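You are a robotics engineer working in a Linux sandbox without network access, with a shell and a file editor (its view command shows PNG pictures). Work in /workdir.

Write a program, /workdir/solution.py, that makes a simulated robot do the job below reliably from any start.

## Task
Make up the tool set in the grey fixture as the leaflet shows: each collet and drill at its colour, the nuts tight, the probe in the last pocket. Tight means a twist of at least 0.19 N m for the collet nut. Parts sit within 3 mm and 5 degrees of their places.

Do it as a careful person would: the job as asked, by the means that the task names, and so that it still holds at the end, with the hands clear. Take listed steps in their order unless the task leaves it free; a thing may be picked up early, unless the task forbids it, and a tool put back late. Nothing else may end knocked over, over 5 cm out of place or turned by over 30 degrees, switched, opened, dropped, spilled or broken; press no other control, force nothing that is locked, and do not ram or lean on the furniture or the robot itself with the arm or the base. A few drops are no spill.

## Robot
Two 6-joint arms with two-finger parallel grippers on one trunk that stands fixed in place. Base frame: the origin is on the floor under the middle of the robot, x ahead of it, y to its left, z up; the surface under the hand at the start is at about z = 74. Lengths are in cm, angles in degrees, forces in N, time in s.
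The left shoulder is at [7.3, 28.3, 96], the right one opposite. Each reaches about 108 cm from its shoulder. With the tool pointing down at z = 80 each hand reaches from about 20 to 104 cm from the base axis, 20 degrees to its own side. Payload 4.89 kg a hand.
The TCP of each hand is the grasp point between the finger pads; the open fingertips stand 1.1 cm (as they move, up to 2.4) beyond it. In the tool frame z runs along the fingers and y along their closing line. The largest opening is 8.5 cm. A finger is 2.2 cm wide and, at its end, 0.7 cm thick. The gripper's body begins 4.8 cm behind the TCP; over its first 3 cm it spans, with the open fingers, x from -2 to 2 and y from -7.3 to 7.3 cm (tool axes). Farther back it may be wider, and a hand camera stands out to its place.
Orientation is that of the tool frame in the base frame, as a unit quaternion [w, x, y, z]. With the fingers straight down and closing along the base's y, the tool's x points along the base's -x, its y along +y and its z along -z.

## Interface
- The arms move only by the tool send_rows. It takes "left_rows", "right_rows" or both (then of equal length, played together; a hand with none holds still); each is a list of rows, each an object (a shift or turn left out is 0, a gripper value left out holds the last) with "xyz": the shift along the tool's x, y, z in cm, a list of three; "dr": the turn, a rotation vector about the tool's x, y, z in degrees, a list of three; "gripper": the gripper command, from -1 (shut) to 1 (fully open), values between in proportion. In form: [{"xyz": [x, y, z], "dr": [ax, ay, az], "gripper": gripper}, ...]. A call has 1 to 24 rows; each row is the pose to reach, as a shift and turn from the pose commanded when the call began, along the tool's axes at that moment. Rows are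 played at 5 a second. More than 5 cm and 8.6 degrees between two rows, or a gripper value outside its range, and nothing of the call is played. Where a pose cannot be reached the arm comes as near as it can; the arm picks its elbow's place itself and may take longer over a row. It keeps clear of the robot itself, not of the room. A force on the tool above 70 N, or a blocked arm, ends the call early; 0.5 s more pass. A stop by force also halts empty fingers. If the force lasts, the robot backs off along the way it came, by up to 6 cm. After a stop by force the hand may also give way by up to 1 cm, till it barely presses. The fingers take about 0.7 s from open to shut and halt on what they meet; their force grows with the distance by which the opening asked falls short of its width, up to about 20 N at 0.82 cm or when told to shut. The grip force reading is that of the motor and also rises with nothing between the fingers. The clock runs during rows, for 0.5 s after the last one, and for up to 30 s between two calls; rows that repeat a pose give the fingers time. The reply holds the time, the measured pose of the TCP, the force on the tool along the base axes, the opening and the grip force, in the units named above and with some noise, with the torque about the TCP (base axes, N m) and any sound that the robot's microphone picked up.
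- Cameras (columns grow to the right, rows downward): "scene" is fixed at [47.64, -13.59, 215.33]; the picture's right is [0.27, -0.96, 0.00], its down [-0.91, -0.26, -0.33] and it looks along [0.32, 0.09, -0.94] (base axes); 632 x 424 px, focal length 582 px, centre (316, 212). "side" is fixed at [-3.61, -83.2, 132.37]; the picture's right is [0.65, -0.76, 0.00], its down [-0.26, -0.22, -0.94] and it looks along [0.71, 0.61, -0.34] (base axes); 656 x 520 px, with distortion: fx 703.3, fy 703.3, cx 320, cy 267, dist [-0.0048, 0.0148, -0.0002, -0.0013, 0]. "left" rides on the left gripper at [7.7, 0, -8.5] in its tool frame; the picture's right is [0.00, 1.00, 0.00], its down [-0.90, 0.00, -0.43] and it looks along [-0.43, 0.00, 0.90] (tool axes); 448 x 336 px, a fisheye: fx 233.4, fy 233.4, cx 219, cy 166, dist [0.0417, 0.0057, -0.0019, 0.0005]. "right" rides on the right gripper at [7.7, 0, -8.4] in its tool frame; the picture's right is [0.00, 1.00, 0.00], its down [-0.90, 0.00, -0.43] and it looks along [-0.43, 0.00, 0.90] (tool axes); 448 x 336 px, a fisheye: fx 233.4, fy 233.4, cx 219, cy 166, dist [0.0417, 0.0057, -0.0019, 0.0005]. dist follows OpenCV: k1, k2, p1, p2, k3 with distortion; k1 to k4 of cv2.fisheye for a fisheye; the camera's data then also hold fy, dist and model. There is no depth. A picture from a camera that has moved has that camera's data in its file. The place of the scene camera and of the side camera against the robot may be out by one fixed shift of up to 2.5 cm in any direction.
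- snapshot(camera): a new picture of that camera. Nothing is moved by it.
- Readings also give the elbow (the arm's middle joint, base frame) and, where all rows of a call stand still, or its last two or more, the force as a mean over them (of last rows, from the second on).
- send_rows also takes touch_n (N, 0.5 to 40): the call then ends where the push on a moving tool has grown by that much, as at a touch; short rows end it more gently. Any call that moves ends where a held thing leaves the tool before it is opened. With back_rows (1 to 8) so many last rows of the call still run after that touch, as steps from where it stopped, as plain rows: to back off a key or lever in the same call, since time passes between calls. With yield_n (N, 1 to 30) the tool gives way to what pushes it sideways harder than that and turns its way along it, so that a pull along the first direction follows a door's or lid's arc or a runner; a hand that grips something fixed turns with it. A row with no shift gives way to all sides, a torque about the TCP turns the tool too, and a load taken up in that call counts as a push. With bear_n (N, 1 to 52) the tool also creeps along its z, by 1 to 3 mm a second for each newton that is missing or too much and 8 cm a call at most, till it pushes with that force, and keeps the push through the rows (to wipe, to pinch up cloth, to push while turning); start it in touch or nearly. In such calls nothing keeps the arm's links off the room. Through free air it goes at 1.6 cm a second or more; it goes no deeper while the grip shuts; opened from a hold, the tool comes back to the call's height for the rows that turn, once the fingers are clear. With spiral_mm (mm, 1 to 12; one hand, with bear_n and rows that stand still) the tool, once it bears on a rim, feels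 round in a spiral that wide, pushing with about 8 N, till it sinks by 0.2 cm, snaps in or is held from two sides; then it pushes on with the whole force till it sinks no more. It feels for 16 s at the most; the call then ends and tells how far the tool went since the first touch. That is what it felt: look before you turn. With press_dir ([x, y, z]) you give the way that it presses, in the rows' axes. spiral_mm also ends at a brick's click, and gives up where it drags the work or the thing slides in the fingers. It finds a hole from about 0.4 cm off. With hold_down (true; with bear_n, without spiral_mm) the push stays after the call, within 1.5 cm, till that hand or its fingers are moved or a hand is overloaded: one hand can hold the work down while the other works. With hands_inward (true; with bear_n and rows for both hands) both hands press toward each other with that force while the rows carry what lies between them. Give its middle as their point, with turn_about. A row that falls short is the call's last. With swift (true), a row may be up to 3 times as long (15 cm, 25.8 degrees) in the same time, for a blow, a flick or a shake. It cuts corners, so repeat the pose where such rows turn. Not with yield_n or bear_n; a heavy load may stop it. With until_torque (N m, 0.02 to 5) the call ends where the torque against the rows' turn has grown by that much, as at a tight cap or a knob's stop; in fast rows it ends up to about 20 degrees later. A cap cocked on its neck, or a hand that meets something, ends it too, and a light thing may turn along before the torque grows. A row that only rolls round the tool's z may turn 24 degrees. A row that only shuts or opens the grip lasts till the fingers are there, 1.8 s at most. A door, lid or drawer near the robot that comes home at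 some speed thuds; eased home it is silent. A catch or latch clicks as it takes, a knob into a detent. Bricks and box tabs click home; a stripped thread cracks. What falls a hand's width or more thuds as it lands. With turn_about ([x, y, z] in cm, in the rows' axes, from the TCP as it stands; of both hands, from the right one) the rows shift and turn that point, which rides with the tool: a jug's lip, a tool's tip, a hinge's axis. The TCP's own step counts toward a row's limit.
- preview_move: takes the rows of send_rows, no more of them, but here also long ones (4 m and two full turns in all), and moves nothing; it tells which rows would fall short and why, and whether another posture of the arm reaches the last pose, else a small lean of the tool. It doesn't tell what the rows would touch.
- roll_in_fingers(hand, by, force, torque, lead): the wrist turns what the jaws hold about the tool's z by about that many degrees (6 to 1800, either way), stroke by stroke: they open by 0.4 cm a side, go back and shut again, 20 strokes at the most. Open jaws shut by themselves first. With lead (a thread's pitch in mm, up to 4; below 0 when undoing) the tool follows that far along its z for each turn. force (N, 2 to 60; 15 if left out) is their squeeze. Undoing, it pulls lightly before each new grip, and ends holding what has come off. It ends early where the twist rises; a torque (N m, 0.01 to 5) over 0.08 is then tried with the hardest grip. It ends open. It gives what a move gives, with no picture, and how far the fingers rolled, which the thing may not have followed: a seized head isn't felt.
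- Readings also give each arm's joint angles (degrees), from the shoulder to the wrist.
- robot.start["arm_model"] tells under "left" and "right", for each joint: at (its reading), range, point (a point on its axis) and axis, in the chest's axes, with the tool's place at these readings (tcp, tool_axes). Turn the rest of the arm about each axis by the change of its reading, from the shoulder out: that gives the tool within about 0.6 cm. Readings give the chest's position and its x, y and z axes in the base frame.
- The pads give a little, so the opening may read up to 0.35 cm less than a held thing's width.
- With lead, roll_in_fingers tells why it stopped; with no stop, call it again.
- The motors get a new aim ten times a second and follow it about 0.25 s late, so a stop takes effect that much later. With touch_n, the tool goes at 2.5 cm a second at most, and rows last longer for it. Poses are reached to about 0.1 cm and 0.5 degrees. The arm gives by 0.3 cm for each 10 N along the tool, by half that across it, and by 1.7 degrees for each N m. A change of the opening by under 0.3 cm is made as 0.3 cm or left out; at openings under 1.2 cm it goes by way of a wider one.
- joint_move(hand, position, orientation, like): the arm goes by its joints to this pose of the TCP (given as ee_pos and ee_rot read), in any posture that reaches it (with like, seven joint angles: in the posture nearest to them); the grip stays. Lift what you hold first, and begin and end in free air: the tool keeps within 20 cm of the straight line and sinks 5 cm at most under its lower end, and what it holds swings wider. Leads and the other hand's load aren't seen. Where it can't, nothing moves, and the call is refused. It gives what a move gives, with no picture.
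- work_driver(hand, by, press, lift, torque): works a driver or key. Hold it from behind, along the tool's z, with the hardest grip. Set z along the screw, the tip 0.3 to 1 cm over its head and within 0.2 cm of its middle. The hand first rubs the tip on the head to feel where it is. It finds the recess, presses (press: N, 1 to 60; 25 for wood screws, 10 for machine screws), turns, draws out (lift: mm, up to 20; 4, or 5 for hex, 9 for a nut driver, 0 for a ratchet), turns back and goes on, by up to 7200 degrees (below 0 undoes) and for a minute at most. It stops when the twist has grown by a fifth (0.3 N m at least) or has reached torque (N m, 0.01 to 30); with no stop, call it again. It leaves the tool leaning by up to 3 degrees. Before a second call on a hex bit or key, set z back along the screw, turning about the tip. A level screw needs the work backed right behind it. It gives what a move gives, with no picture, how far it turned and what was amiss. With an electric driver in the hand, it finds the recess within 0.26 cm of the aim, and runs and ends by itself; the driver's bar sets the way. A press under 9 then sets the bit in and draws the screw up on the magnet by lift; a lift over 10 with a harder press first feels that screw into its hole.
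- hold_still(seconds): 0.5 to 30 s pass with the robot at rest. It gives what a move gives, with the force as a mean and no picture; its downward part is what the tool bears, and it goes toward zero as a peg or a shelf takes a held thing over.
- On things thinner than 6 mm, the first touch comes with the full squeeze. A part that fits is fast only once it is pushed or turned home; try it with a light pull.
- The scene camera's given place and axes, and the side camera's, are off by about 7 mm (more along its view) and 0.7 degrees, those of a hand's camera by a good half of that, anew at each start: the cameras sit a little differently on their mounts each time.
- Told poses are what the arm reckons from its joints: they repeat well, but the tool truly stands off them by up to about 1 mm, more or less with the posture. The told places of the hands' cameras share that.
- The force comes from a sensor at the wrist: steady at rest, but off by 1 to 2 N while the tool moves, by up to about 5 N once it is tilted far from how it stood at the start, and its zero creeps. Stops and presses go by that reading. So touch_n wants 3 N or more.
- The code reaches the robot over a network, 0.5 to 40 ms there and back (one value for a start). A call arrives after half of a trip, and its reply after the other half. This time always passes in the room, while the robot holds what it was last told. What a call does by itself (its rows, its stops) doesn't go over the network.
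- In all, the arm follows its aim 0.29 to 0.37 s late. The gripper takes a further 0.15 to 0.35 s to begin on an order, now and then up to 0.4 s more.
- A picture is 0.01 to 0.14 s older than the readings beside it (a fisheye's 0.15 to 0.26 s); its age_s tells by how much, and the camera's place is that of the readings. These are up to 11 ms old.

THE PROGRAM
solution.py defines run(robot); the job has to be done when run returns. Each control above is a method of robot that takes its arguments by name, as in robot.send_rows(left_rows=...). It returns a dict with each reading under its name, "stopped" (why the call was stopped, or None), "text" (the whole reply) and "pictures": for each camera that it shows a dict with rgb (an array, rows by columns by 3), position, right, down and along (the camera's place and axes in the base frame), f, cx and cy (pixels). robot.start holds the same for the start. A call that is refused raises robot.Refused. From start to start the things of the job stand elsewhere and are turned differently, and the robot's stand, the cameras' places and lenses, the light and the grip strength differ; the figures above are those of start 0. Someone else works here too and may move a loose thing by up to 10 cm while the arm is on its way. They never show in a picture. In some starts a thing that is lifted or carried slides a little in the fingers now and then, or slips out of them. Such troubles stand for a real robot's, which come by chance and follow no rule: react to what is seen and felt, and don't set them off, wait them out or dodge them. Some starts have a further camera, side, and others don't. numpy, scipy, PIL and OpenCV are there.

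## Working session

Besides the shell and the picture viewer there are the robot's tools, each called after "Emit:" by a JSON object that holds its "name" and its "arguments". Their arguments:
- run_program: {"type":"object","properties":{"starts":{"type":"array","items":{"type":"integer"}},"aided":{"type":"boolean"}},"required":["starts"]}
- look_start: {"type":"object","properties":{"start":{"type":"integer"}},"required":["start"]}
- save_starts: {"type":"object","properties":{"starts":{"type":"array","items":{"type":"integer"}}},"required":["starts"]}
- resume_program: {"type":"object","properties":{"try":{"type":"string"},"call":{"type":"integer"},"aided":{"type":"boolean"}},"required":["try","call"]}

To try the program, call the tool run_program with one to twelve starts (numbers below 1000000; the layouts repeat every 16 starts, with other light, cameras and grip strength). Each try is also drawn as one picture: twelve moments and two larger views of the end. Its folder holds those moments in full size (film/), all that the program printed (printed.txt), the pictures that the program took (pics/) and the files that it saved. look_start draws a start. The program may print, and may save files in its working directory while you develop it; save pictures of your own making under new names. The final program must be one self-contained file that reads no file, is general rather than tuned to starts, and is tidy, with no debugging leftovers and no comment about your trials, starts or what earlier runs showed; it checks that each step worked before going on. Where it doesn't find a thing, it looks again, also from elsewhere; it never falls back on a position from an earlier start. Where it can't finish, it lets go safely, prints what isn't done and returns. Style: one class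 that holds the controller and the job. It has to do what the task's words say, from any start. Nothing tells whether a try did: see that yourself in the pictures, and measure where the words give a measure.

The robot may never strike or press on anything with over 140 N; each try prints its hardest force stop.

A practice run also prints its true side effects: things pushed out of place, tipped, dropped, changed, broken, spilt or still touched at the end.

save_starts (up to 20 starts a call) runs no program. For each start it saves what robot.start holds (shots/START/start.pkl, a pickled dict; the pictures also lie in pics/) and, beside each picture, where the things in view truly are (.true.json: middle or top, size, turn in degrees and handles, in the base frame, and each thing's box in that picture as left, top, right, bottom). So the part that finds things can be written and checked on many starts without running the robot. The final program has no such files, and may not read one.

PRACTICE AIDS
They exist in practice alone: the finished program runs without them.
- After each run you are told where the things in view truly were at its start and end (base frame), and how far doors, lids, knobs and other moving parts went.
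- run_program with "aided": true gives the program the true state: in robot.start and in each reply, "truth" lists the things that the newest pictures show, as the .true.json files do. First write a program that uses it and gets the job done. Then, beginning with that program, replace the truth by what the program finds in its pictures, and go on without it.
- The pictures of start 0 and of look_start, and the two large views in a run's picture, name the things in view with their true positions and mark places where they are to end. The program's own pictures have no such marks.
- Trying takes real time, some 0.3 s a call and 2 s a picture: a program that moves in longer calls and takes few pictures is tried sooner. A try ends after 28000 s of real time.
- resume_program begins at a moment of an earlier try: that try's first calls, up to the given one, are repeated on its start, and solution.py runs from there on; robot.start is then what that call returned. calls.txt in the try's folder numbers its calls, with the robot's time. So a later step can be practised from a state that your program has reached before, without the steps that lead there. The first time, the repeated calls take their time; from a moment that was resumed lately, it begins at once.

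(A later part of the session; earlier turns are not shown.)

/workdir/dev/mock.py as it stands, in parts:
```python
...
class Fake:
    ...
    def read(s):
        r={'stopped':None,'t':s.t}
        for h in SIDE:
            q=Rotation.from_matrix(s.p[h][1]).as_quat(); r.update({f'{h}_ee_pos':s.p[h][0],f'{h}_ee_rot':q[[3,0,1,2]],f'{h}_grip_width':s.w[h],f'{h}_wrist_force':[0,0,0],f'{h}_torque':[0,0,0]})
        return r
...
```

Emit:
{"name": "run_program", "arguments": {"starts": [149,152,154,157,158,160]}}

```text
start 149: the program ran to its end; ended at 2043 s after 852 calls; force stops 0; side effects: none; picture: runs/040_start149/film.png
truly, at the start (base frame, cm): collet holder middle [64.8, 28.9, 76.2], turned -73.0 degrees; red-topped collet middle [82.0, 13.0, 75.7], turned 36.0 degrees; red-banded drill middle [78.1, -9.1, 79.0], turned -91.0 degrees; collet holder middle [84.8, 42.6, 76.2], turned -20.0 degrees; blue-topped collet middle [83.8, 27.6, 75.7], turned -83.0 degrees; blue-banded drill middle [77.8, -19.1, 79.2], turned -91.0 degrees; collet holder middle [68.7, 44.6, 76.2], turned 148.0 degrees; green-topped collet middle [77.2, 1.5, 75.1], turned -7.0 degrees; green-banded drill middle [78.2, -4.1, 79.5], turned -91.0 degrees; collet holder middle [75.7, -44.8, 76.2], turned -177.0 degrees; yellow-topped collet middle [71.7, 22.8, 75.7], turned -3.0 degrees; yellow-banded drill middle [78.0, -14.1, 79.7], turned -91.0 degrees; setting probe middle [103.7, -32.7, 76.1], turned 52.0 degrees; collet nut middle [70.1, 12.3, 75.1], turned -112.0 degrees; collet nut middle [66.4, 4.5, 75.1], turned -39.0 degrees; collet nut middle [66.7, -3.0, 75.1], turned -70.0 degrees
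truly, at the end (base frame, cm): collet holder middle [90.0, 9.9, 81.0], turned -92.0 degrees; red-topped collet middle [90.0, 18.0, 86.5], turned 41.0 degrees; red-banded drill middle [90.0, 18.0, 88.0], turned -107.0 degrees; collet holder middle [90.0, -6.0, 81.0], turned 88.0 degrees; blue-topped collet middle [90.0, 9.9, 86.5], turned 166.0 degrees; blue-banded drill middle [90.0, 9.9, 88.2], turned -78.0 degrees; collet holder middle [90.0, 18.0, 81.0], turned -92.0 degrees; green-topped collet middle [90.0, 1.9, 86.5], turned 108.0 degrees; green-banded drill middle [90.0, 1.9, 88.5], turned -86.0 degrees; collet holder middle [90.0, 1.9, 81.0], turned -92.0 degrees; yellow-topped collet middle [90.0, -6.0, 86.5], turned -25.0 degrees; yellow-banded drill middle [90.0, -5.9, 88.7], turned -90.0 degrees; setting probe middle [90.0, -14.0, 84.1], turned -92.0 degrees; collet nut middle [90.0, 18.0, 87.3], turned -106.0 degrees; collet nut middle [90.0, 9.9, 87.3], turned -26.0 degrees; collet nut middle [90.0, 1.9, 87.3], turned -43.0 degrees
The nut is tight: it took 0.63 N m.
The nut is tight: it took 0.38 N m.
The nut is tight: it took 0.31 N m.
The nut is tight: it took 0.71 N m.

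start 152: the program ran to its end; ended at 2110 s after 820 calls; force stops 0; side effects: none; picture: runs/040_start152/film.png
truly, at the start (base frame, cm): collet holder middle [77.4, 34.1, 80.5], turned 154.0 degrees; red-topped collet middle [75.2, -4.0, 75.7], turned 130.0 degrees; red-banded drill middle [77.4, -15.1, 79.0], turned -99.0 degrees; collet holder middle [65.2, 30.8, 76.2], turned -81.0 degrees; blue-topped collet middle [84.1, 22.2, 75.7], turned 71.0 degrees; blue-banded drill middle [75.9, -25.0, 79.2], turned -99.0 degrees; collet holder middle [100.3, 26.3, 76.2], turned -77.0 degrees; green-topped collet middle [82.5, 0.5, 75.7], turned -175.0 degrees; green-banded drill middle [78.1, -10.1, 79.5], turned -99.0 degrees; collet holder middle [98.5, -34.3, 76.2], turned -49.0 degrees; yellow-topped collet middle [79.0, 22.3, 75.7], turned 150.0 degrees; yellow-banded drill middle [76.6, -20.0, 79.7], turned -99.0 degrees; setting probe middle [80.6, -33.1, 83.9], turned -73.0 degrees; collet nut middle [63.8, 10.8, 75.1], turned -162.0 degrees; collet nut middle [66.3, 2.8, 75.1], turned 63.0 degrees; collet nut middle [68.5, -4.9, 75.1], turned 120.0 degrees
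truly, at the end (base frame, cm): collet holder middle [90.0, 12.9, 81.0], turned 88.0 degrees; red-topped collet middle [90.0, 12.9, 86.5], turned 138.0 degrees; red-banded drill middle [90.0, 12.9, 88.0], turned -64.0 degrees; collet holder middle [90.0, 4.9, 81.0], turned -92.0 degrees; blue-topped collet middle [90.0, 4.9, 86.5], turned -56.0 degrees; blue-banded drill middle [90.0, 4.9, 88.2], turned -85.0 degrees; collet holder middle [90.0, -11.0, 81.0], turned -92.0 degrees; green-topped collet middle [90.0, -3.0, 86.5], turned -172.0 degrees; green-banded drill middle [89.9, -3.0, 88.5], turned -94.0 degrees; collet holder middle [90.0, -3.1, 81.0], turned -92.0 degrees; yellow-topped collet middle [90.0, -11.0, 86.5], turned 111.0 degrees; yellow-banded drill middle [90.0, -11.0, 88.7], turned -91.0 degrees; setting probe middle [90.0, -19.0, 84.1], turned -89.0 degrees; collet nut middle [90.0, -11.0, 87.3], turned 177.0 degrees; collet nut middle [90.0, 12.9, 87.3], turned 56.0 degrees; collet nut middle [90.0, 4.9, 87.3], turned 142.0 degrees
The nut is tight: it took 0.58 N m.
The nut is tight: it took 0.64 N m.
The nut is tight: it took 0.50 N m.
The nut is tight: it took 0.37 N m.

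start 154: the program ran to its end; ended at 2048 s after 837 calls; force stops 0; side effects: none; picture: runs/040_start154/film.png
truly, at the start (base frame, cm): collet holder middle [62.4, 20.6, 76.2], turned -176.0 degrees; red-topped collet middle [84.4, 4.4, 75.7], turned 37.0 degrees; red-banded drill middle [79.7, -12.5, 79.0], turned -102.0 degrees; collet holder middle [89.0, 21.6, 76.2], turned 23.0 degrees; blue-topped collet middle [73.9, 12.2, 75.7], turned 20.0 degrees; blue-banded drill middle [77.6, -22.3, 79.2], turned -102.0 degrees; collet holder middle [87.4, 37.4, 76.2], turned 156.0 degrees; green-topped collet middle [77.5, 2.0, 76.2], turned -90.0 degrees; green-banded drill middle [80.8, -7.7, 79.5], turned -102.0 degrees; collet holder middle [79.9, -44.5, 76.2], turned 157.0 degrees; yellow-topped collet middle [82.5, 9.1, 75.7], turned -173.0 degrees; yellow-banded drill middle [78.7, -17.4, 79.7], turned -102.0 degrees; setting probe middle [101.6, -37.0, 76.1], turned 61.0 degrees; collet nut middle [65.8, 9.4, 75.1], turned -92.0 degrees; collet nut middle [69.5, 2.2, 75.1], turned 47.0 degrees; collet nut middle [67.7, -8.7, 75.1], turned 170.0 degrees
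truly, at the end (base frame, cm): collet holder middle [90.0, 13.0, 81.0], turned -92.0 degrees; red-topped collet middle [90.0, 13.1, 86.5], turned 16.0 degrees; red-banded drill middle [90.0, 13.1, 88.0], turned -112.0 degrees; collet holder middle [90.0, -3.1, 81.0], turned -92.0 degrees; blue-topped collet middle [90.0, 5.0, 86.5], turned 16.0 degrees; blue-banded drill middle [90.0, 5.0, 88.2], turned -93.0 degrees; collet holder middle [90.0, 5.0, 81.0], turned -92.0 degrees; green-topped collet middle [90.0, -3.0, 86.5], turned -102.0 degrees; green-banded drill middle [90.0, -3.0, 88.5], turned -110.0 degrees; collet holder middle [90.0, -11.0, 81.0], turned -92.0 degrees; yellow-topped collet middle [90.0, -11.1, 86.5], turned 180.0 degrees; yellow-banded drill middle [90.0, -11.1, 88.7], turned -98.0 degrees; setting probe middle [90.0, -19.1, 84.1], turned -91.0 degrees; collet nut middle [90.0, 5.0, 87.3], turned -93.0 degrees; collet nut middle [90.0, 13.0, 87.3], turned 51.0 degrees; collet nut middle [90.0, -3.1, 87.3], turned -170.0 degrees
The nut is tight: it took 0.61 N m.
The nut is tight: it took 0.31 N m.
The nut is tight: it took 0.63 N m.
The nut is tight: it took 0.39 N m.

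start 157: the program ran to its end; ended at 2431 s after 964 calls; force stops 0; side effects: none; picture: runs/040_start157/film.png
truly, at the start (base frame, cm): collet holder middle [67.1, 38.4, 76.2], turned -69.0 degrees; red-topped collet middle [77.2, 18.5, 76.2], turned -89.0 degrees; red-banded drill middle [76.6, -4.8, 79.0], turned -97.0 degrees; collet holder middle [101.6, 23.6, 76.0], turned 81.0 degrees; blue-topped collet middle [70.7, 29.7, 75.7], turned -110.0 degrees; blue-banded drill middle [75.4, -14.7, 79.2], turned -97.0 degrees; collet holder middle [96.5, 45.1, 76.2], turned 105.0 degrees; green-topped collet middle [77.3, 13.5, 76.2], turned -89.0 degrees; green-banded drill middle [77.1, 0.2, 79.5], turned -97.0 degrees; collet holder middle [82.6, -37.9, 76.2], turned -127.0 degrees; yellow-topped collet middle [82.5, 19.4, 75.7], turned -3.0 degrees; yellow-banded drill middle [76.0, -9.7, 79.7], turned -97.0 degrees; setting probe middle [99.8, -27.9, 76.1], turned -117.0 degrees; collet nut middle [67.0, 23.0, 75.1], turned 80.0 degrees; collet nut middle [68.7, 13.8, 75.1], turned 67.0 degrees; collet nut middle [68.1, -1.2, 75.1], turned -56.0 degrees
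truly, at the end (base frame, cm): collet holder middle [90.0, 6.9, 81.0], turned 88.0 degrees; red-topped collet middle [90.0, 23.0, 86.5], turned -74.0 degrees; red-banded drill middle [90.0, 23.0, 88.0], turned -107.0 degrees; collet holder middle [90.0, -0.9, 81.0], turned -92.0 degrees; blue-topped collet middle [90.0, 15.0, 86.5], turned -120.0 degrees; blue-banded drill middle [90.0, 14.9, 88.2], turned -82.0 degrees; collet holder middle [90.0, 15.0, 81.0], turned -92.0 degrees; green-topped collet middle [90.0, 6.9, 86.5], turned -103.0 degrees; green-banded drill middle [90.0, 6.9, 88.5], turned -98.0 degrees; collet holder middle [90.0, 22.9, 81.0], turned -92.0 degrees; yellow-topped collet middle [90.0, -0.9, 86.5], turned -33.0 degrees; yellow-banded drill middle [90.0, -0.9, 88.7], turned -90.0 degrees; setting probe middle [90.0, -9.0, 84.1], turned -89.0 degrees; collet nut middle [90.0, 15.0, 87.3], turned 87.0 degrees; collet nut middle [90.0, 22.9, 87.3], turned 72.0 degrees; collet nut middle [90.0, 6.9, 87.3], turned -34.0 degrees
Mishap: the holder isn't where it was.
The nut is tight: it took 0.40 N m.
The nut is tight: it took 0.32 N m.
The nut is tight: it took 0.35 N m.
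The nut is tight: it took 0.76 N m.

start 158: the program ran to its end; ended at 2240 s after 926 calls; force stops 0; side effects: none; picture: runs/040_start158/film.png
truly, at the start (base frame, cm): collet holder middle [99.9, 14.7, 76.2], turned -26.0 degrees; red-topped collet middle [72.7, -8.3, 75.7], turned -2.0 degrees; red-banded drill middle [80.2, -27.3, 79.0], turned -86.0 degrees; collet holder middle [74.8, 33.3, 76.2], turned -55.0 degrees; blue-topped collet middle [72.5, 9.4, 75.7], turned 129.0 degrees; blue-banded drill middle [80.9, -37.2, 79.2], turned -86.0 degrees; collet holder middle [67.0, 22.0, 76.2], turned -97.0 degrees; green-topped collet middle [80.1, -12.7, 75.7], turned 167.0 degrees; green-banded drill middle [79.9, -22.3, 79.5], turned -86.0 degrees; collet holder middle [81.8, -55.4, 76.2], turned 148.0 degrees; yellow-topped collet middle [82.4, -1.1, 75.7], turned 134.0 degrees; yellow-banded drill middle [80.6, -32.2, 79.7], turned -86.0 degrees; setting probe middle [102.8, -46.7, 76.1], turned 40.0 degrees; collet nut middle [65.8, 1.9, 75.1], turned -122.0 degrees; collet nut middle [67.5, -9.6, 75.1], turned 179.0 degrees; collet nut middle [70.0, -18.0, 75.1], turned -128.0 degrees
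truly, at the end (base frame, cm): collet holder middle [90.0, 3.0, 81.0], turned 88.0 degrees; red-topped collet middle [90.0, 3.0, 86.5], turned 3.0 degrees; red-banded drill middle [90.0, 3.0, 88.0], turned -57.0 degrees; collet holder middle [90.0, -13.0, 81.0], turned -92.0 degrees; blue-topped collet middle [90.0, -5.0, 86.5], turned 113.0 degrees; blue-banded drill middle [90.1, -5.0, 88.2], turned -72.0 degrees; collet holder middle [90.0, -5.0, 81.0], turned -92.0 degrees; green-topped collet middle [90.0, -13.1, 86.5], turned 121.0 degrees; green-banded drill middle [90.0, -13.1, 88.5], turned -80.0 degrees; collet holder middle [90.0, -21.0, 81.0], turned -92.0 degrees; yellow-topped collet middle [90.1, -21.0, 86.5], turned 124.0 degrees; yellow-banded drill middle [90.1, -21.0, 88.7], turned -81.0 degrees; setting probe middle [90.0, -29.0, 84.1], turned -91.0 degrees; collet nut middle [90.0, 3.0, 87.3], turned -108.0 degrees; collet nut middle [90.0, -5.0, 87.3], turned -160.0 degrees; collet nut middle [90.0, -13.0, 87.3], turned -144.0 degrees
Mishap: the holder isn't where it was.
The nut is tight: it took 0.38 N m.
The nut is tight: it took 0.30 N m.
The nut is tight: it took 0.55 N m.
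The nut is tight: it took 0.52 N m.

start 160: the program ran to its end; ended at 2379 s after 940 calls; force stops 0; side effects: none; picture: runs/040_start160/film.png
truly, at the start (base frame, cm): collet holder middle [106.5, 30.6, 76.2], turned 78.0 degrees; red-topped collet middle [77.4, 5.5, 76.2], turned -90.0 degrees; red-banded drill middle [77.5, -13.3, 79.0], turned -92.0 degrees; collet holder middle [94.4, 23.9, 76.3], turned -75.0 degrees; blue-topped collet middle [81.7, 19.1, 75.7], turned -152.0 degrees; blue-banded drill middle [77.0, -23.3, 79.2], turned -92.0 degrees; collet holder middle [87.5, 41.2, 76.2], turned -91.0 degrees; green-topped collet middle [72.5, -1.9, 75.1], turned -97.0 degrees; green-banded drill middle [77.7, -8.3, 79.5], turned -92.0 degrees; collet holder middle [88.2, -27.1, 76.2], turned -1.0 degrees; yellow-topped collet middle [83.4, 4.8, 75.7], turned 6.0 degrees; yellow-banded drill middle [77.3, -18.3, 79.7], turned -92.0 degrees; setting probe middle [103.5, -37.5, 76.1], turned 57.0 degrees; collet nut middle [68.1, 13.6, 75.1], turned 124.0 degrees; collet nut middle [68.0, 3.1, 75.1], turned -85.0 degrees; collet nut middle [70.0, -9.2, 75.1], turned -86.0 degrees
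truly, at the end (base frame, cm): collet holder middle [90.0, -3.0, 81.0], turned -91.0 degrees; red-topped collet middle [90.0, 13.0, 86.5], turned -81.0 degrees; red-banded drill middle [90.0, 13.0, 88.0], turned -54.0 degrees; collet holder middle [90.0, 13.0, 81.0], turned -92.0 degrees; blue-topped collet middle [90.0, 5.0, 86.5], turned -164.0 degrees; blue-banded drill middle [90.0, 5.0, 88.2], turned -75.0 degrees; collet holder middle [90.0, 5.0, 81.0], turned 88.0 degrees; green-topped collet middle [90.0, -3.0, 86.5], turned 29.0 degrees; green-banded drill middle [90.0, -3.0, 88.5], turned -86.0 degrees; collet holder middle [90.0, -11.0, 81.0], turned -92.0 degrees; yellow-topped collet middle [90.0, -11.0, 86.5], turned -15.0 degrees; yellow-banded drill middle [90.0, -11.0, 88.7], turned -85.0 degrees; setting probe middle [90.0, -19.0, 84.1], turned -92.0 degrees; collet nut middle [90.0, 13.0, 87.3], turned 122.0 degrees; collet nut middle [90.0, 5.0, 87.3], turned -72.0 degrees; collet nut middle [90.0, -3.0, 87.3], turned -64.0 degrees
The nut is tight: it took 0.46 N m.
The nut is tight: it took 0.45 N m.
The nut is tight: it took 0.44 N m.
The nut is tight: it took 0.27 N m.
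```

Emit:
{"name": "run_program", "arguments": {"starts": [161,163,164,166,169,175]}}

```text
start 161: the program ran to its end; ended at 2710 s after 1026 calls; force stops 0; side effects: none; picture: runs/041_start161/film.png
truly, at the start (base frame, cm): collet holder middle [81.3, 44.5, 76.2], turned 10.0 degrees; red-topped collet middle [82.5, 12.0, 76.2], turned -90.0 degrees; red-banded drill middle [84.1, -7.5, 79.0], turned -87.0 degrees; collet holder middle [75.0, 25.6, 76.2], turned -67.0 degrees; blue-topped collet middle [86.8, 22.5, 75.7], turned 151.0 degrees; blue-banded drill middle [84.6, -17.5, 79.2], turned -87.0 degrees; collet holder middle [96.2, 27.7, 76.1], turned -112.0 degrees; green-topped collet middle [74.4, 0.2, 75.7], turned 112.0 degrees; green-banded drill middle [83.8, -2.5, 79.5], turned -87.0 degrees; collet holder middle [83.0, -42.1, 76.2], turned -20.0 degrees; yellow-topped collet middle [76.6, 6.2, 75.7], turned -112.0 degrees; yellow-banded drill middle [84.4, -12.5, 79.7], turned -87.0 degrees; setting probe middle [101.8, -39.3, 76.1], turned -116.0 degrees; collet nut middle [71.4, 16.8, 75.1], turned 173.0 degrees; collet nut middle [70.5, 5.7, 75.1], turned -84.0 degrees; collet nut middle [71.2, -6.2, 75.1], turned -94.0 degrees
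truly, at the end (base frame, cm): collet holder middle [95.0, -6.0, 81.0], turned -92.0 degrees; red-topped collet middle [95.0, 18.0, 86.5], turned -88.0 degrees; red-banded drill middle [95.0, 18.0, 88.0], turned -102.0 degrees; collet holder middle [95.0, 17.9, 81.0], turned -92.0 degrees; blue-topped collet middle [95.0, 10.1, 86.5], turned 139.0 degrees; blue-banded drill middle [95.0, 10.1, 88.2], turned -77.0 degrees; collet holder middle [95.0, 10.1, 81.0], turned -92.0 degrees; green-topped collet middle [95.0, 2.0, 86.5], turned 112.0 degrees; green-banded drill middle [95.0, 2.0, 88.5], turned -86.0 degrees; collet holder middle [95.0, 1.9, 81.0], turned -92.0 degrees; yellow-topped collet middle [95.0, -6.0, 86.5], turned -128.0 degrees; yellow-banded drill middle [95.0, -6.1, 88.7], turned -81.0 degrees; setting probe middle [95.0, -14.0, 84.1], turned -90.0 degrees; collet nut middle [95.0, 17.9, 87.3], turned 180.0 degrees; collet nut middle [95.0, 10.1, 87.3], turned -73.0 degrees; collet nut middle [95.0, 1.9, 87.3], turned -88.0 degrees
The nut is tight: it took 0.40 N m.
The nut is tight: it took 0.41 N m.
The nut is tight: it took 0.40 N m.
The nut is tight: it took 0.39 N m.

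start 163: the program ran to its end; ended at 3181 s after 1220 calls; force stops 0; side effects: none; picture: runs/041_start163/film.png
truly, at the start (base frame, cm): collet holder middle [74.4, -1.8, 76.2], turned 179.0 degrees; red-topped collet middle [87.2, -15.2, 75.7], turned -35.0 degrees; red-banded drill middle [82.5, -38.0, 79.0], turned -90.0 degrees; collet holder middle [83.4, 19.0, 76.2], turned -28.0 degrees; blue-topped collet middle [87.9, -4.4, 75.7], turned 30.0 degrees; blue-banded drill middle [82.5, -48.0, 79.2], turned -90.0 degrees; collet holder middle [103.2, -19.1, 76.2], turned 54.0 degrees; green-topped collet middle [78.4, -18.2, 75.7], turned -1.0 degrees; green-banded drill middle [82.5, -33.0, 79.5], turned -90.0 degrees; collet holder middle [76.7, -49.2, 76.2], turned 24.0 degrees; yellow-topped collet middle [77.9, -7.6, 75.7], turned -60.0 degrees; yellow-banded drill middle [82.5, -43.0, 79.7], turned -90.0 degrees; setting probe middle [83.4, -54.0, 76.6], turned -96.0 degrees; collet nut middle [71.6, -9.2, 75.1], turned 55.0 degrees; collet nut middle [66.9, -31.3, 75.1], turned -48.0 degrees; collet nut middle [76.0, -34.0, 75.1], turned -100.0 degrees
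truly, at the end (base frame, cm): collet holder middle [95.0, -12.0, 81.0], turned -92.0 degrees; red-topped collet middle [95.0, -12.0, 86.5], turned -31.0 degrees; red-banded drill middle [95.0, -12.0, 88.0], turned -77.0 degrees; collet holder middle [95.0, -28.0, 81.0], turned -92.0 degrees; blue-topped collet middle [95.0, -20.1, 86.5], turned 14.0 degrees; blue-banded drill middle [95.0, -20.1, 88.2], turned -77.0 degrees; collet holder middle [95.0, -36.0, 81.0], turned -92.0 degrees; green-topped collet middle [95.0, -28.0, 86.5], turned -5.0 degrees; green-banded drill middle [95.0, -28.0, 88.5], turned -91.0 degrees; collet holder middle [95.0, -20.0, 81.0], turned -92.0 degrees; yellow-topped collet middle [95.0, -36.0, 86.5], turned -113.0 degrees; yellow-banded drill middle [95.0, -36.0, 88.7], turned -83.0 degrees; setting probe middle [95.0, -44.1, 84.1], turned 89.0 degrees; collet nut middle [95.0, -12.0, 87.3], turned 38.0 degrees; collet nut middle [95.0, -28.0, 87.3], turned -49.0 degrees; collet nut middle [95.0, -20.0, 87.3], turned -97.0 degrees
Mishap: the yellow collet slipped out.
The nut is tight: it took 0.50 N m.
The nut is tight: it took 0.74 N m.
The nut is tight: it took 0.66 N m.
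The nut is tight: it took 0.84 N m.
Mishap: the probe slipped out.

start 164: the program ran to its end; ended at 2413 s after 932 calls; force stops 0; side effects: none; picture: runs/041_start164/film.png
truly, at the start (base frame, cm): collet holder middle [101.3, 21.0, 76.2], turned 83.0 degrees; red-topped collet middle [81.3, 10.5, 76.2], turned -84.0 degrees; red-banded drill middle [82.3, -10.7, 79.0], turned -89.0 degrees; collet holder middle [85.0, 39.1, 80.6], turned -179.0 degrees; blue-topped collet middle [79.2, 29.3, 75.7], turned -129.0 degrees; blue-banded drill middle [82.4, -20.7, 79.2], turned -89.0 degrees; collet holder middle [87.3, 51.2, 76.2], turned 72.0 degrees; green-topped collet middle [84.8, 0.6, 75.7], turned 177.0 degrees; green-banded drill middle [82.2, -5.7, 79.5], turned -89.0 degrees; collet holder middle [82.8, -42.2, 76.2], turned 0.0 degrees; yellow-topped collet middle [80.8, 15.4, 76.2], turned -84.0 degrees; yellow-banded drill middle [82.3, -15.7, 79.7], turned -89.0 degrees; setting probe middle [95.3, -24.2, 76.2], turned 86.0 degrees; collet nut middle [72.7, 19.7, 75.1], turned -68.0 degrees; collet nut middle [73.1, 8.5, 75.1], turned -139.0 degrees; collet nut middle [69.5, -1.6, 75.1], turned -17.0 degrees
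truly, at the end (base frame, cm): collet holder middle [95.0, 2.0, 81.0], turned -92.0 degrees; red-topped collet middle [95.0, 18.0, 86.5], turned -59.0 degrees; red-banded drill middle [95.0, 18.0, 88.0], turned -105.0 degrees; collet holder middle [95.0, 18.0, 81.0], turned 88.0 degrees; blue-topped collet middle [95.0, 9.9, 86.5], turned -147.0 degrees; blue-banded drill middle [95.0, 9.9, 88.2], turned -114.0 degrees; collet holder middle [95.0, 9.9, 81.0], turned -92.0 degrees; green-topped collet middle [95.0, 2.0, 86.5], turned -161.0 degrees; green-banded drill middle [95.0, 2.0, 88.5], turned -86.0 degrees; collet holder middle [95.0, -6.1, 81.0], turned -90.0 degrees; yellow-topped collet middle [95.0, -6.0, 86.5], turned -96.0 degrees; yellow-banded drill middle [95.0, -6.1, 88.7], turned -81.0 degrees; setting probe middle [95.0, -14.0, 84.1], turned -90.0 degrees; collet nut middle [95.0, 18.0, 87.3], turned -69.0 degrees; collet nut middle [95.0, 9.9, 87.3], turned -126.0 degrees; collet nut middle [95.0, -6.1, 87.3], turned -39.0 degrees
The nut is tight: it took 0.55 N m.
The nut is tight: it took 0.74 N m.
The nut is tight: it took 0.90 N m.
The nut is tight: it took 0.29 N m.

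start 166: the program ran to its end; ended at 2423 s after 934 calls; force stops 0; side effects: none; picture: runs/041_start166/film.png
truly, at the start (base frame, cm): collet holder middle [69.4, 41.5, 76.2], turned 61.0 degrees; red-topped collet middle [80.9, 3.6, 75.7], turned 12.0 degrees; red-banded drill middle [77.8, -14.2, 79.0], turned -102.0 degrees; collet holder middle [101.8, 39.1, 76.2], turned -26.0 degrees; blue-topped collet middle [81.8, 17.5, 75.7], turned 104.0 degrees; blue-banded drill middle [75.7, -24.0, 79.2], turned -102.0 degrees; collet holder middle [82.4, 38.1, 76.0], turned 177.0 degrees; green-topped collet middle [75.2, 3.6, 76.2], turned -92.0 degrees; green-banded drill middle [78.9, -9.3, 79.5], turned -102.0 degrees; collet holder middle [71.1, -44.5, 76.2], turned 36.0 degrees; yellow-topped collet middle [70.9, 14.0, 75.1], turned -71.0 degrees; yellow-banded drill middle [76.8, -19.1, 79.7], turned -102.0 degrees; setting probe middle [95.8, -28.1, 76.2], turned 61.0 degrees; collet nut middle [66.3, 11.7, 75.1], turned -23.0 degrees; collet nut middle [66.2, 3.4, 75.1], turned 111.0 degrees; collet nut middle [65.5, -6.7, 75.1], turned 43.0 degrees
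truly, at the end (base frame, cm): collet holder middle [90.0, 13.0, 81.0], turned -92.0 degrees; red-topped collet middle [90.0, 13.0, 86.5], turned 22.0 degrees; red-banded drill middle [90.1, 13.0, 88.0], turned -105.0 degrees; collet holder middle [90.0, -11.0, 81.0], turned -92.0 degrees; blue-topped collet middle [90.0, 5.0, 86.5], turned 97.0 degrees; blue-banded drill middle [90.0, 5.1, 88.2], turned -93.0 degrees; collet holder middle [90.0, 5.0, 81.0], turned -92.0 degrees; green-topped collet middle [90.0, -2.9, 86.5], turned -100.0 degrees; green-banded drill middle [90.0, -2.9, 88.5], turned -93.0 degrees; collet holder middle [90.0, -2.9, 81.0], turned -92.0 degrees; yellow-topped collet middle [90.1, -11.0, 86.5], turned 144.0 degrees; yellow-banded drill middle [90.1, -11.0, 88.7], turned -97.0 degrees; setting probe middle [90.0, -19.1, 84.1], turned 92.0 degrees; collet nut middle [90.0, 13.0, 87.3], turned -17.0 degrees; collet nut middle [90.0, 5.0, 87.3], turned 109.0 degrees; collet nut middle [90.0, -2.9, 87.3], turned 20.0 degrees
Mishap: the holder slipped out.
The nut is tight: it took 0.64 N m.
The nut is tight: it took 0.50 N m.
The nut is tight: it took 0.72 N m.
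The nut is tight: it took 0.35 N m.

start 169: the program ran to its end; ended at 2522 s after 961 calls; force stops 0; side effects: none; picture: runs/041_start169/film.png
truly, at the start (base frame, cm): collet holder middle [67.9, 15.6, 76.2], turned -103.0 degrees; red-topped collet middle [82.6, 2.6, 75.7], turned 173.0 degrees; red-banded drill middle [76.1, -15.0, 79.0], turned -88.0 degrees; collet holder middle [72.4, 37.0, 76.2], turned 9.0 degrees; blue-topped collet middle [82.7, 8.7, 75.7], turned 65.0 degrees; blue-banded drill middle [76.4, -25.0, 79.2], turned -88.0 degrees; collet holder middle [101.5, 26.0, 76.2], turned 169.0 degrees; green-topped collet middle [82.8, -4.8, 75.7], turned -164.0 degrees; green-banded drill middle [75.9, -10.0, 79.5], turned -88.0 degrees; collet holder middle [99.4, -36.3, 76.2], turned -31.0 degrees; yellow-topped collet middle [76.1, 9.2, 76.2], turned -84.0 degrees; yellow-banded drill middle [76.2, -20.0, 79.7], turned -88.0 degrees; setting probe middle [90.9, -49.6, 76.1], turned -161.0 degrees; collet nut middle [64.4, 2.4, 75.1], turned -85.0 degrees; collet nut middle [69.0, -3.5, 75.1], turned -90.0 degrees; collet nut middle [68.4, -12.5, 75.1], turned 64.0 degrees
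truly, at the end (base frame, cm): collet holder middle [90.0, -0.1, 81.0], turned -92.0 degrees; red-topped collet middle [90.0, 7.9, 86.5], turned 169.0 degrees; red-banded drill middle [90.0, 7.9, 88.0], turned -60.0 degrees; collet holder middle [90.0, -8.0, 81.0], turned 88.0 degrees; blue-topped collet middle [90.0, -0.1, 86.5], turned 68.0 degrees; blue-banded drill middle [90.0, -0.1, 88.2], turned -75.0 degrees; collet holder middle [90.0, 7.9, 81.0], turned -92.0 degrees; green-topped collet middle [90.0, -8.0, 86.5], turned -155.0 degrees; green-banded drill middle [90.0, -8.0, 88.5], turned -85.0 degrees; collet holder middle [90.0, -16.0, 81.0], turned -92.0 degrees; yellow-topped collet middle [90.0, -16.0, 86.5], turned -109.0 degrees; yellow-banded drill middle [90.0, -16.0, 88.7], turned -89.0 degrees; setting probe middle [90.0, -24.0, 84.1], turned -89.0 degrees; collet nut middle [90.0, -8.0, 87.3], turned -116.0 degrees; collet nut middle [90.0, 7.9, 87.3], turned -78.0 degrees; collet nut middle [90.0, -0.1, 87.3], turned 86.0 degrees
Mishap: the holder isn't where it was.
The nut is tight: it took 0.31 N m.
The nut is tight: it took 0.59 N m.
The nut is tight: it took 0.54 N m.
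The nut is tight: it took 0.55 N m.

start 175: the program ran to its end; ended at 2403 s after 915 calls; force stops 0; side effects: none; picture: runs/041_start175/film.png
truly, at the start (base frame, cm): collet holder middle [68.1, 35.0, 76.2], turned -132.0 degrees; red-topped collet middle [77.2, 19.9, 75.7], turned 173.0 degrees; red-banded drill middle [82.2, -1.2, 79.0], turned -84.0 degrees; collet holder middle [84.7, 50.9, 76.2], turned 1.0 degrees; blue-topped collet middle [87.5, 30.4, 75.7], turned -117.0 degrees; blue-banded drill middle [83.3, -11.2, 79.2], turned -84.0 degrees; collet holder middle [77.9, 49.4, 80.2], turned -104.0 degrees; green-topped collet middle [87.9, 9.6, 75.7], turned -162.0 degrees; green-banded drill middle [81.7, 3.7, 79.5], turned -84.0 degrees; collet holder middle [73.8, -21.5, 76.2], turned -127.0 degrees; yellow-topped collet middle [88.3, 17.8, 75.7], turned 31.0 degrees; yellow-banded drill middle [82.7, -6.2, 79.7], turned -84.0 degrees; setting probe middle [103.8, -24.8, 76.1], turned -125.0 degrees; collet nut middle [71.2, 21.1, 75.1], turned -108.0 degrees; collet nut middle [71.5, 11.7, 75.1], turned 103.0 degrees; collet nut middle [73.7, 3.4, 75.1], turned 67.0 degrees
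truly, at the end (base frame, cm): collet holder middle [95.0, 14.9, 81.0], turned -92.0 degrees; red-topped collet middle [95.0, 23.1, 86.5], turned 179.0 degrees; red-banded drill middle [95.0, 23.1, 88.0], turned -106.0 degrees; collet holder middle [95.0, -1.1, 81.0], turned -92.0 degrees; blue-topped collet middle [95.0, 15.0, 86.5], turned -162.0 degrees; blue-banded drill middle [95.0, 15.0, 88.2], turned -109.0 degrees; collet holder middle [95.0, 23.1, 81.0], turned 88.0 degrees; green-topped collet middle [95.0, 7.0, 86.6], turned -164.0 degrees; green-banded drill middle [94.9, 6.9, 88.5], turned -84.0 degrees; collet holder middle [95.0, 7.0, 81.0], turned -92.0 degrees; yellow-topped collet middle [95.0, -1.1, 86.5], turned 20.0 degrees; yellow-banded drill middle [95.0, -1.1, 88.7], turned -78.0 degrees; setting probe middle [95.0, -9.0, 84.1], turned -91.0 degrees; collet nut middle [95.0, 23.1, 87.3], turned -109.0 degrees; collet nut middle [95.0, 14.9, 87.3], turned 108.0 degrees; collet nut middle [95.0, 7.0, 87.3], turned 92.0 degrees
The nut is tight: it took 0.32 N m.
The nut is tight: it took 0.35 N m.
The nut is tight: it took 0.45 N m.
The nut is tight: it took 0.36 N m.
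```

```bash
cd /workdir && wc -l solution.py && python3 -c "import ast;t=ast.parse(open('solution.py').read());print([n.name for n in t.body if isinstance(n,(ast.ClassDef,ast.FunctionDef))])" && ls -l --time-style=full-iso solution.py && ls -d --time-style=full-iso -l runs/04* && grep -n "open(\|pickle\|truth\|imwrite" solution.py | head; tail -n 25 runs/041_start163/printed.txt
```

```text
2067 solution.py
['dot', 'norm', 'unit', 'turn', 'yaw', 'turn_between', 'frame', 'heading', 'apply', 'without', 'grid', 'shoulder', 'arm_joints', 'arm_shape', 'finger_tip', 'hand_spheres', 'creases', 'turned', 'cuboid', 'collet', 'drill', 'lacking', 'unseen', 'distance_to', 'middle_of', 'skin_of', 'on_its_head', 'contour', 'bounds', 'lens_curve', 'project', 'likeness', 'material_maps', 'make_view', 'remount', 'shade', 'in_sight', 'pictured', 'edge_profiles', 'find_edges', 'fit', 'agreement', 'way_of', 'either_side', 'rim_maps', 'moved_in_hand', 'edge_maps', 'rest_poses', 'any_poses', 'Overview', 'freedom', 'views_of', 'belief', 'clashes', 'rests_on', 'mark_of', 'swung', 'either_way', 'tried', 'surest', 'search', 'find_leaflet', 'grips', 'firm_grips', 'weak_grips', 'turning_grip', 'feeling_grip', 'shoving_poses', 'stand_poses', 'tool_poses', 'gripped', 'placed', 'slid', 'one_of', 'Trouble', 'Impasse', 'need', 'best_of', 'hand_for', 'above_place', 'ToolSetJob', 'run']
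-rw-r--r-- 1 agent agent 112655 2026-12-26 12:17:05.054173216 +0000 solution.py
drwxr-xr-x 4 agent agent 4096 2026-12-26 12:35:15.052289035 +0000 runs/040_start149
drwxr-xr-x 4 agent agent 4096 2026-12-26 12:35:42.104287820 +0000 runs/040_start152
drwxr-xr-x 4 agent agent 4096 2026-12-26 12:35:46.392287628 +0000 runs/040_start154
drwxr-xr-x 4 agent agent 4096 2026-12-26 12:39:40.120277131 +0000 runs/040_start157
drwxr-xr-x 4 agent agent 4096 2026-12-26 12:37:31.760282896 +0000 runs/040_start158
drwxr-xr-x 4 agent agent 4096 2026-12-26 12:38:06.964281315 +0000 runs/040_start160
drwxr-xr-x 4 agent agent 4096 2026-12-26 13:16:04.844179018 +0000 runs/041_start161
drwxr-xr-x 4 agent agent 4096 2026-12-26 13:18:42.844171922 +0000 runs/041_start163
drwxr-xr-x 4 agent agent 4096 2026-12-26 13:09:54.240195661 +0000 runs/041_start164
drwxr-xr-x 4 agent agent 4096 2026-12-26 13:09:58.380195475 +0000 runs/041_start166
drwxr-xr-x 4 agent agent 4096 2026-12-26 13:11:27.556191471 +0000 runs/041_start169
drwxr-xr-x 4 agent agent 4096 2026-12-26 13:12:38.224188297 +0000 runs/041_start175
Mishap: the yellow collet slipped out.
The nut is tight: it took 0.50 N m.
The nut is tight: it took 0.74 N m.
The nut is tight: it took 0.66 N m.
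The nut is tight: it took 0.84 N m.
Mishap: the probe slipped out.
```

View /workdir/runs/041_start163/film.png

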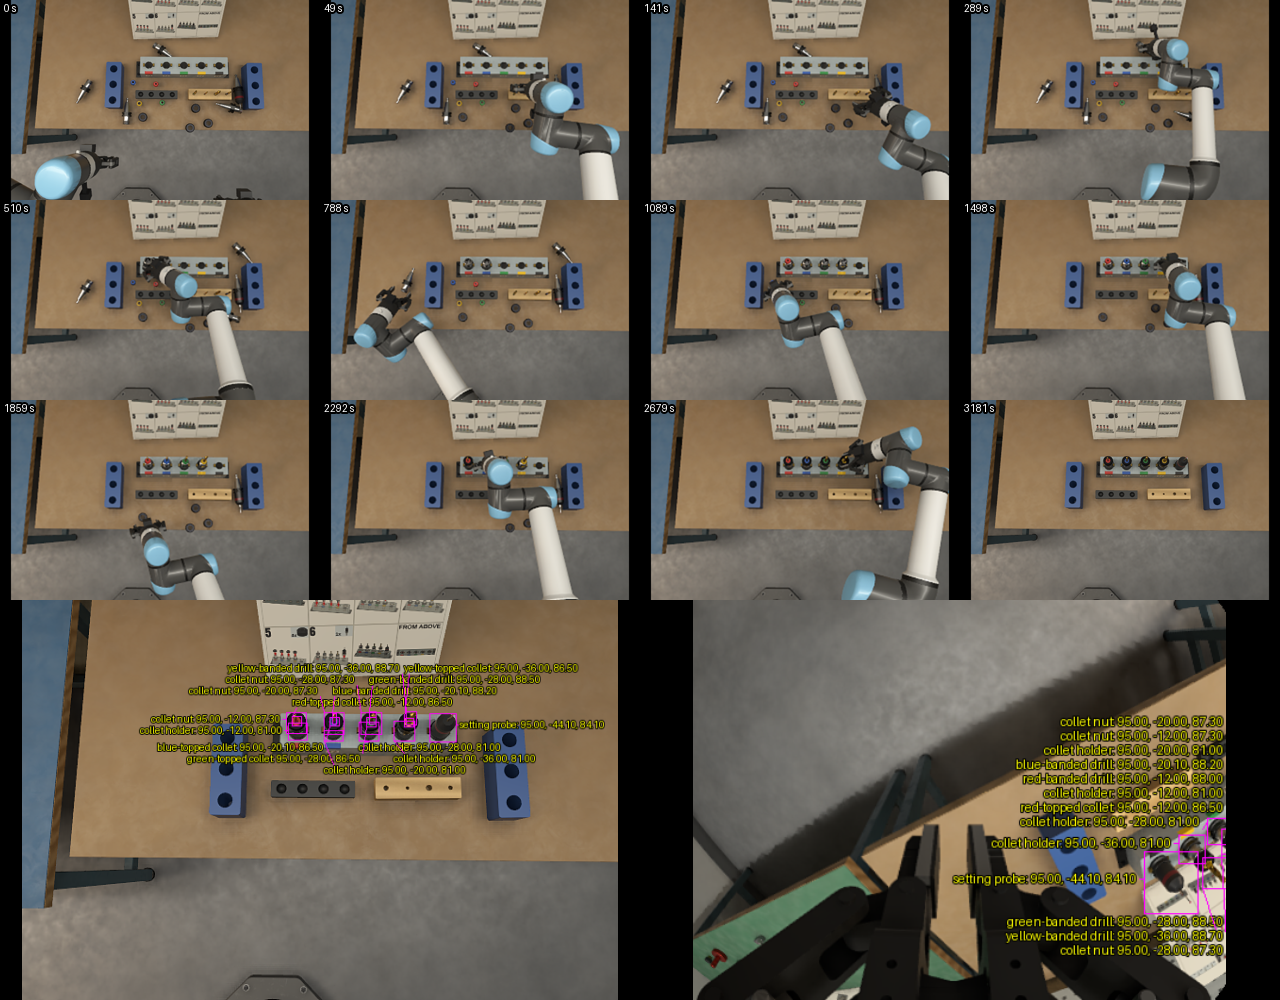

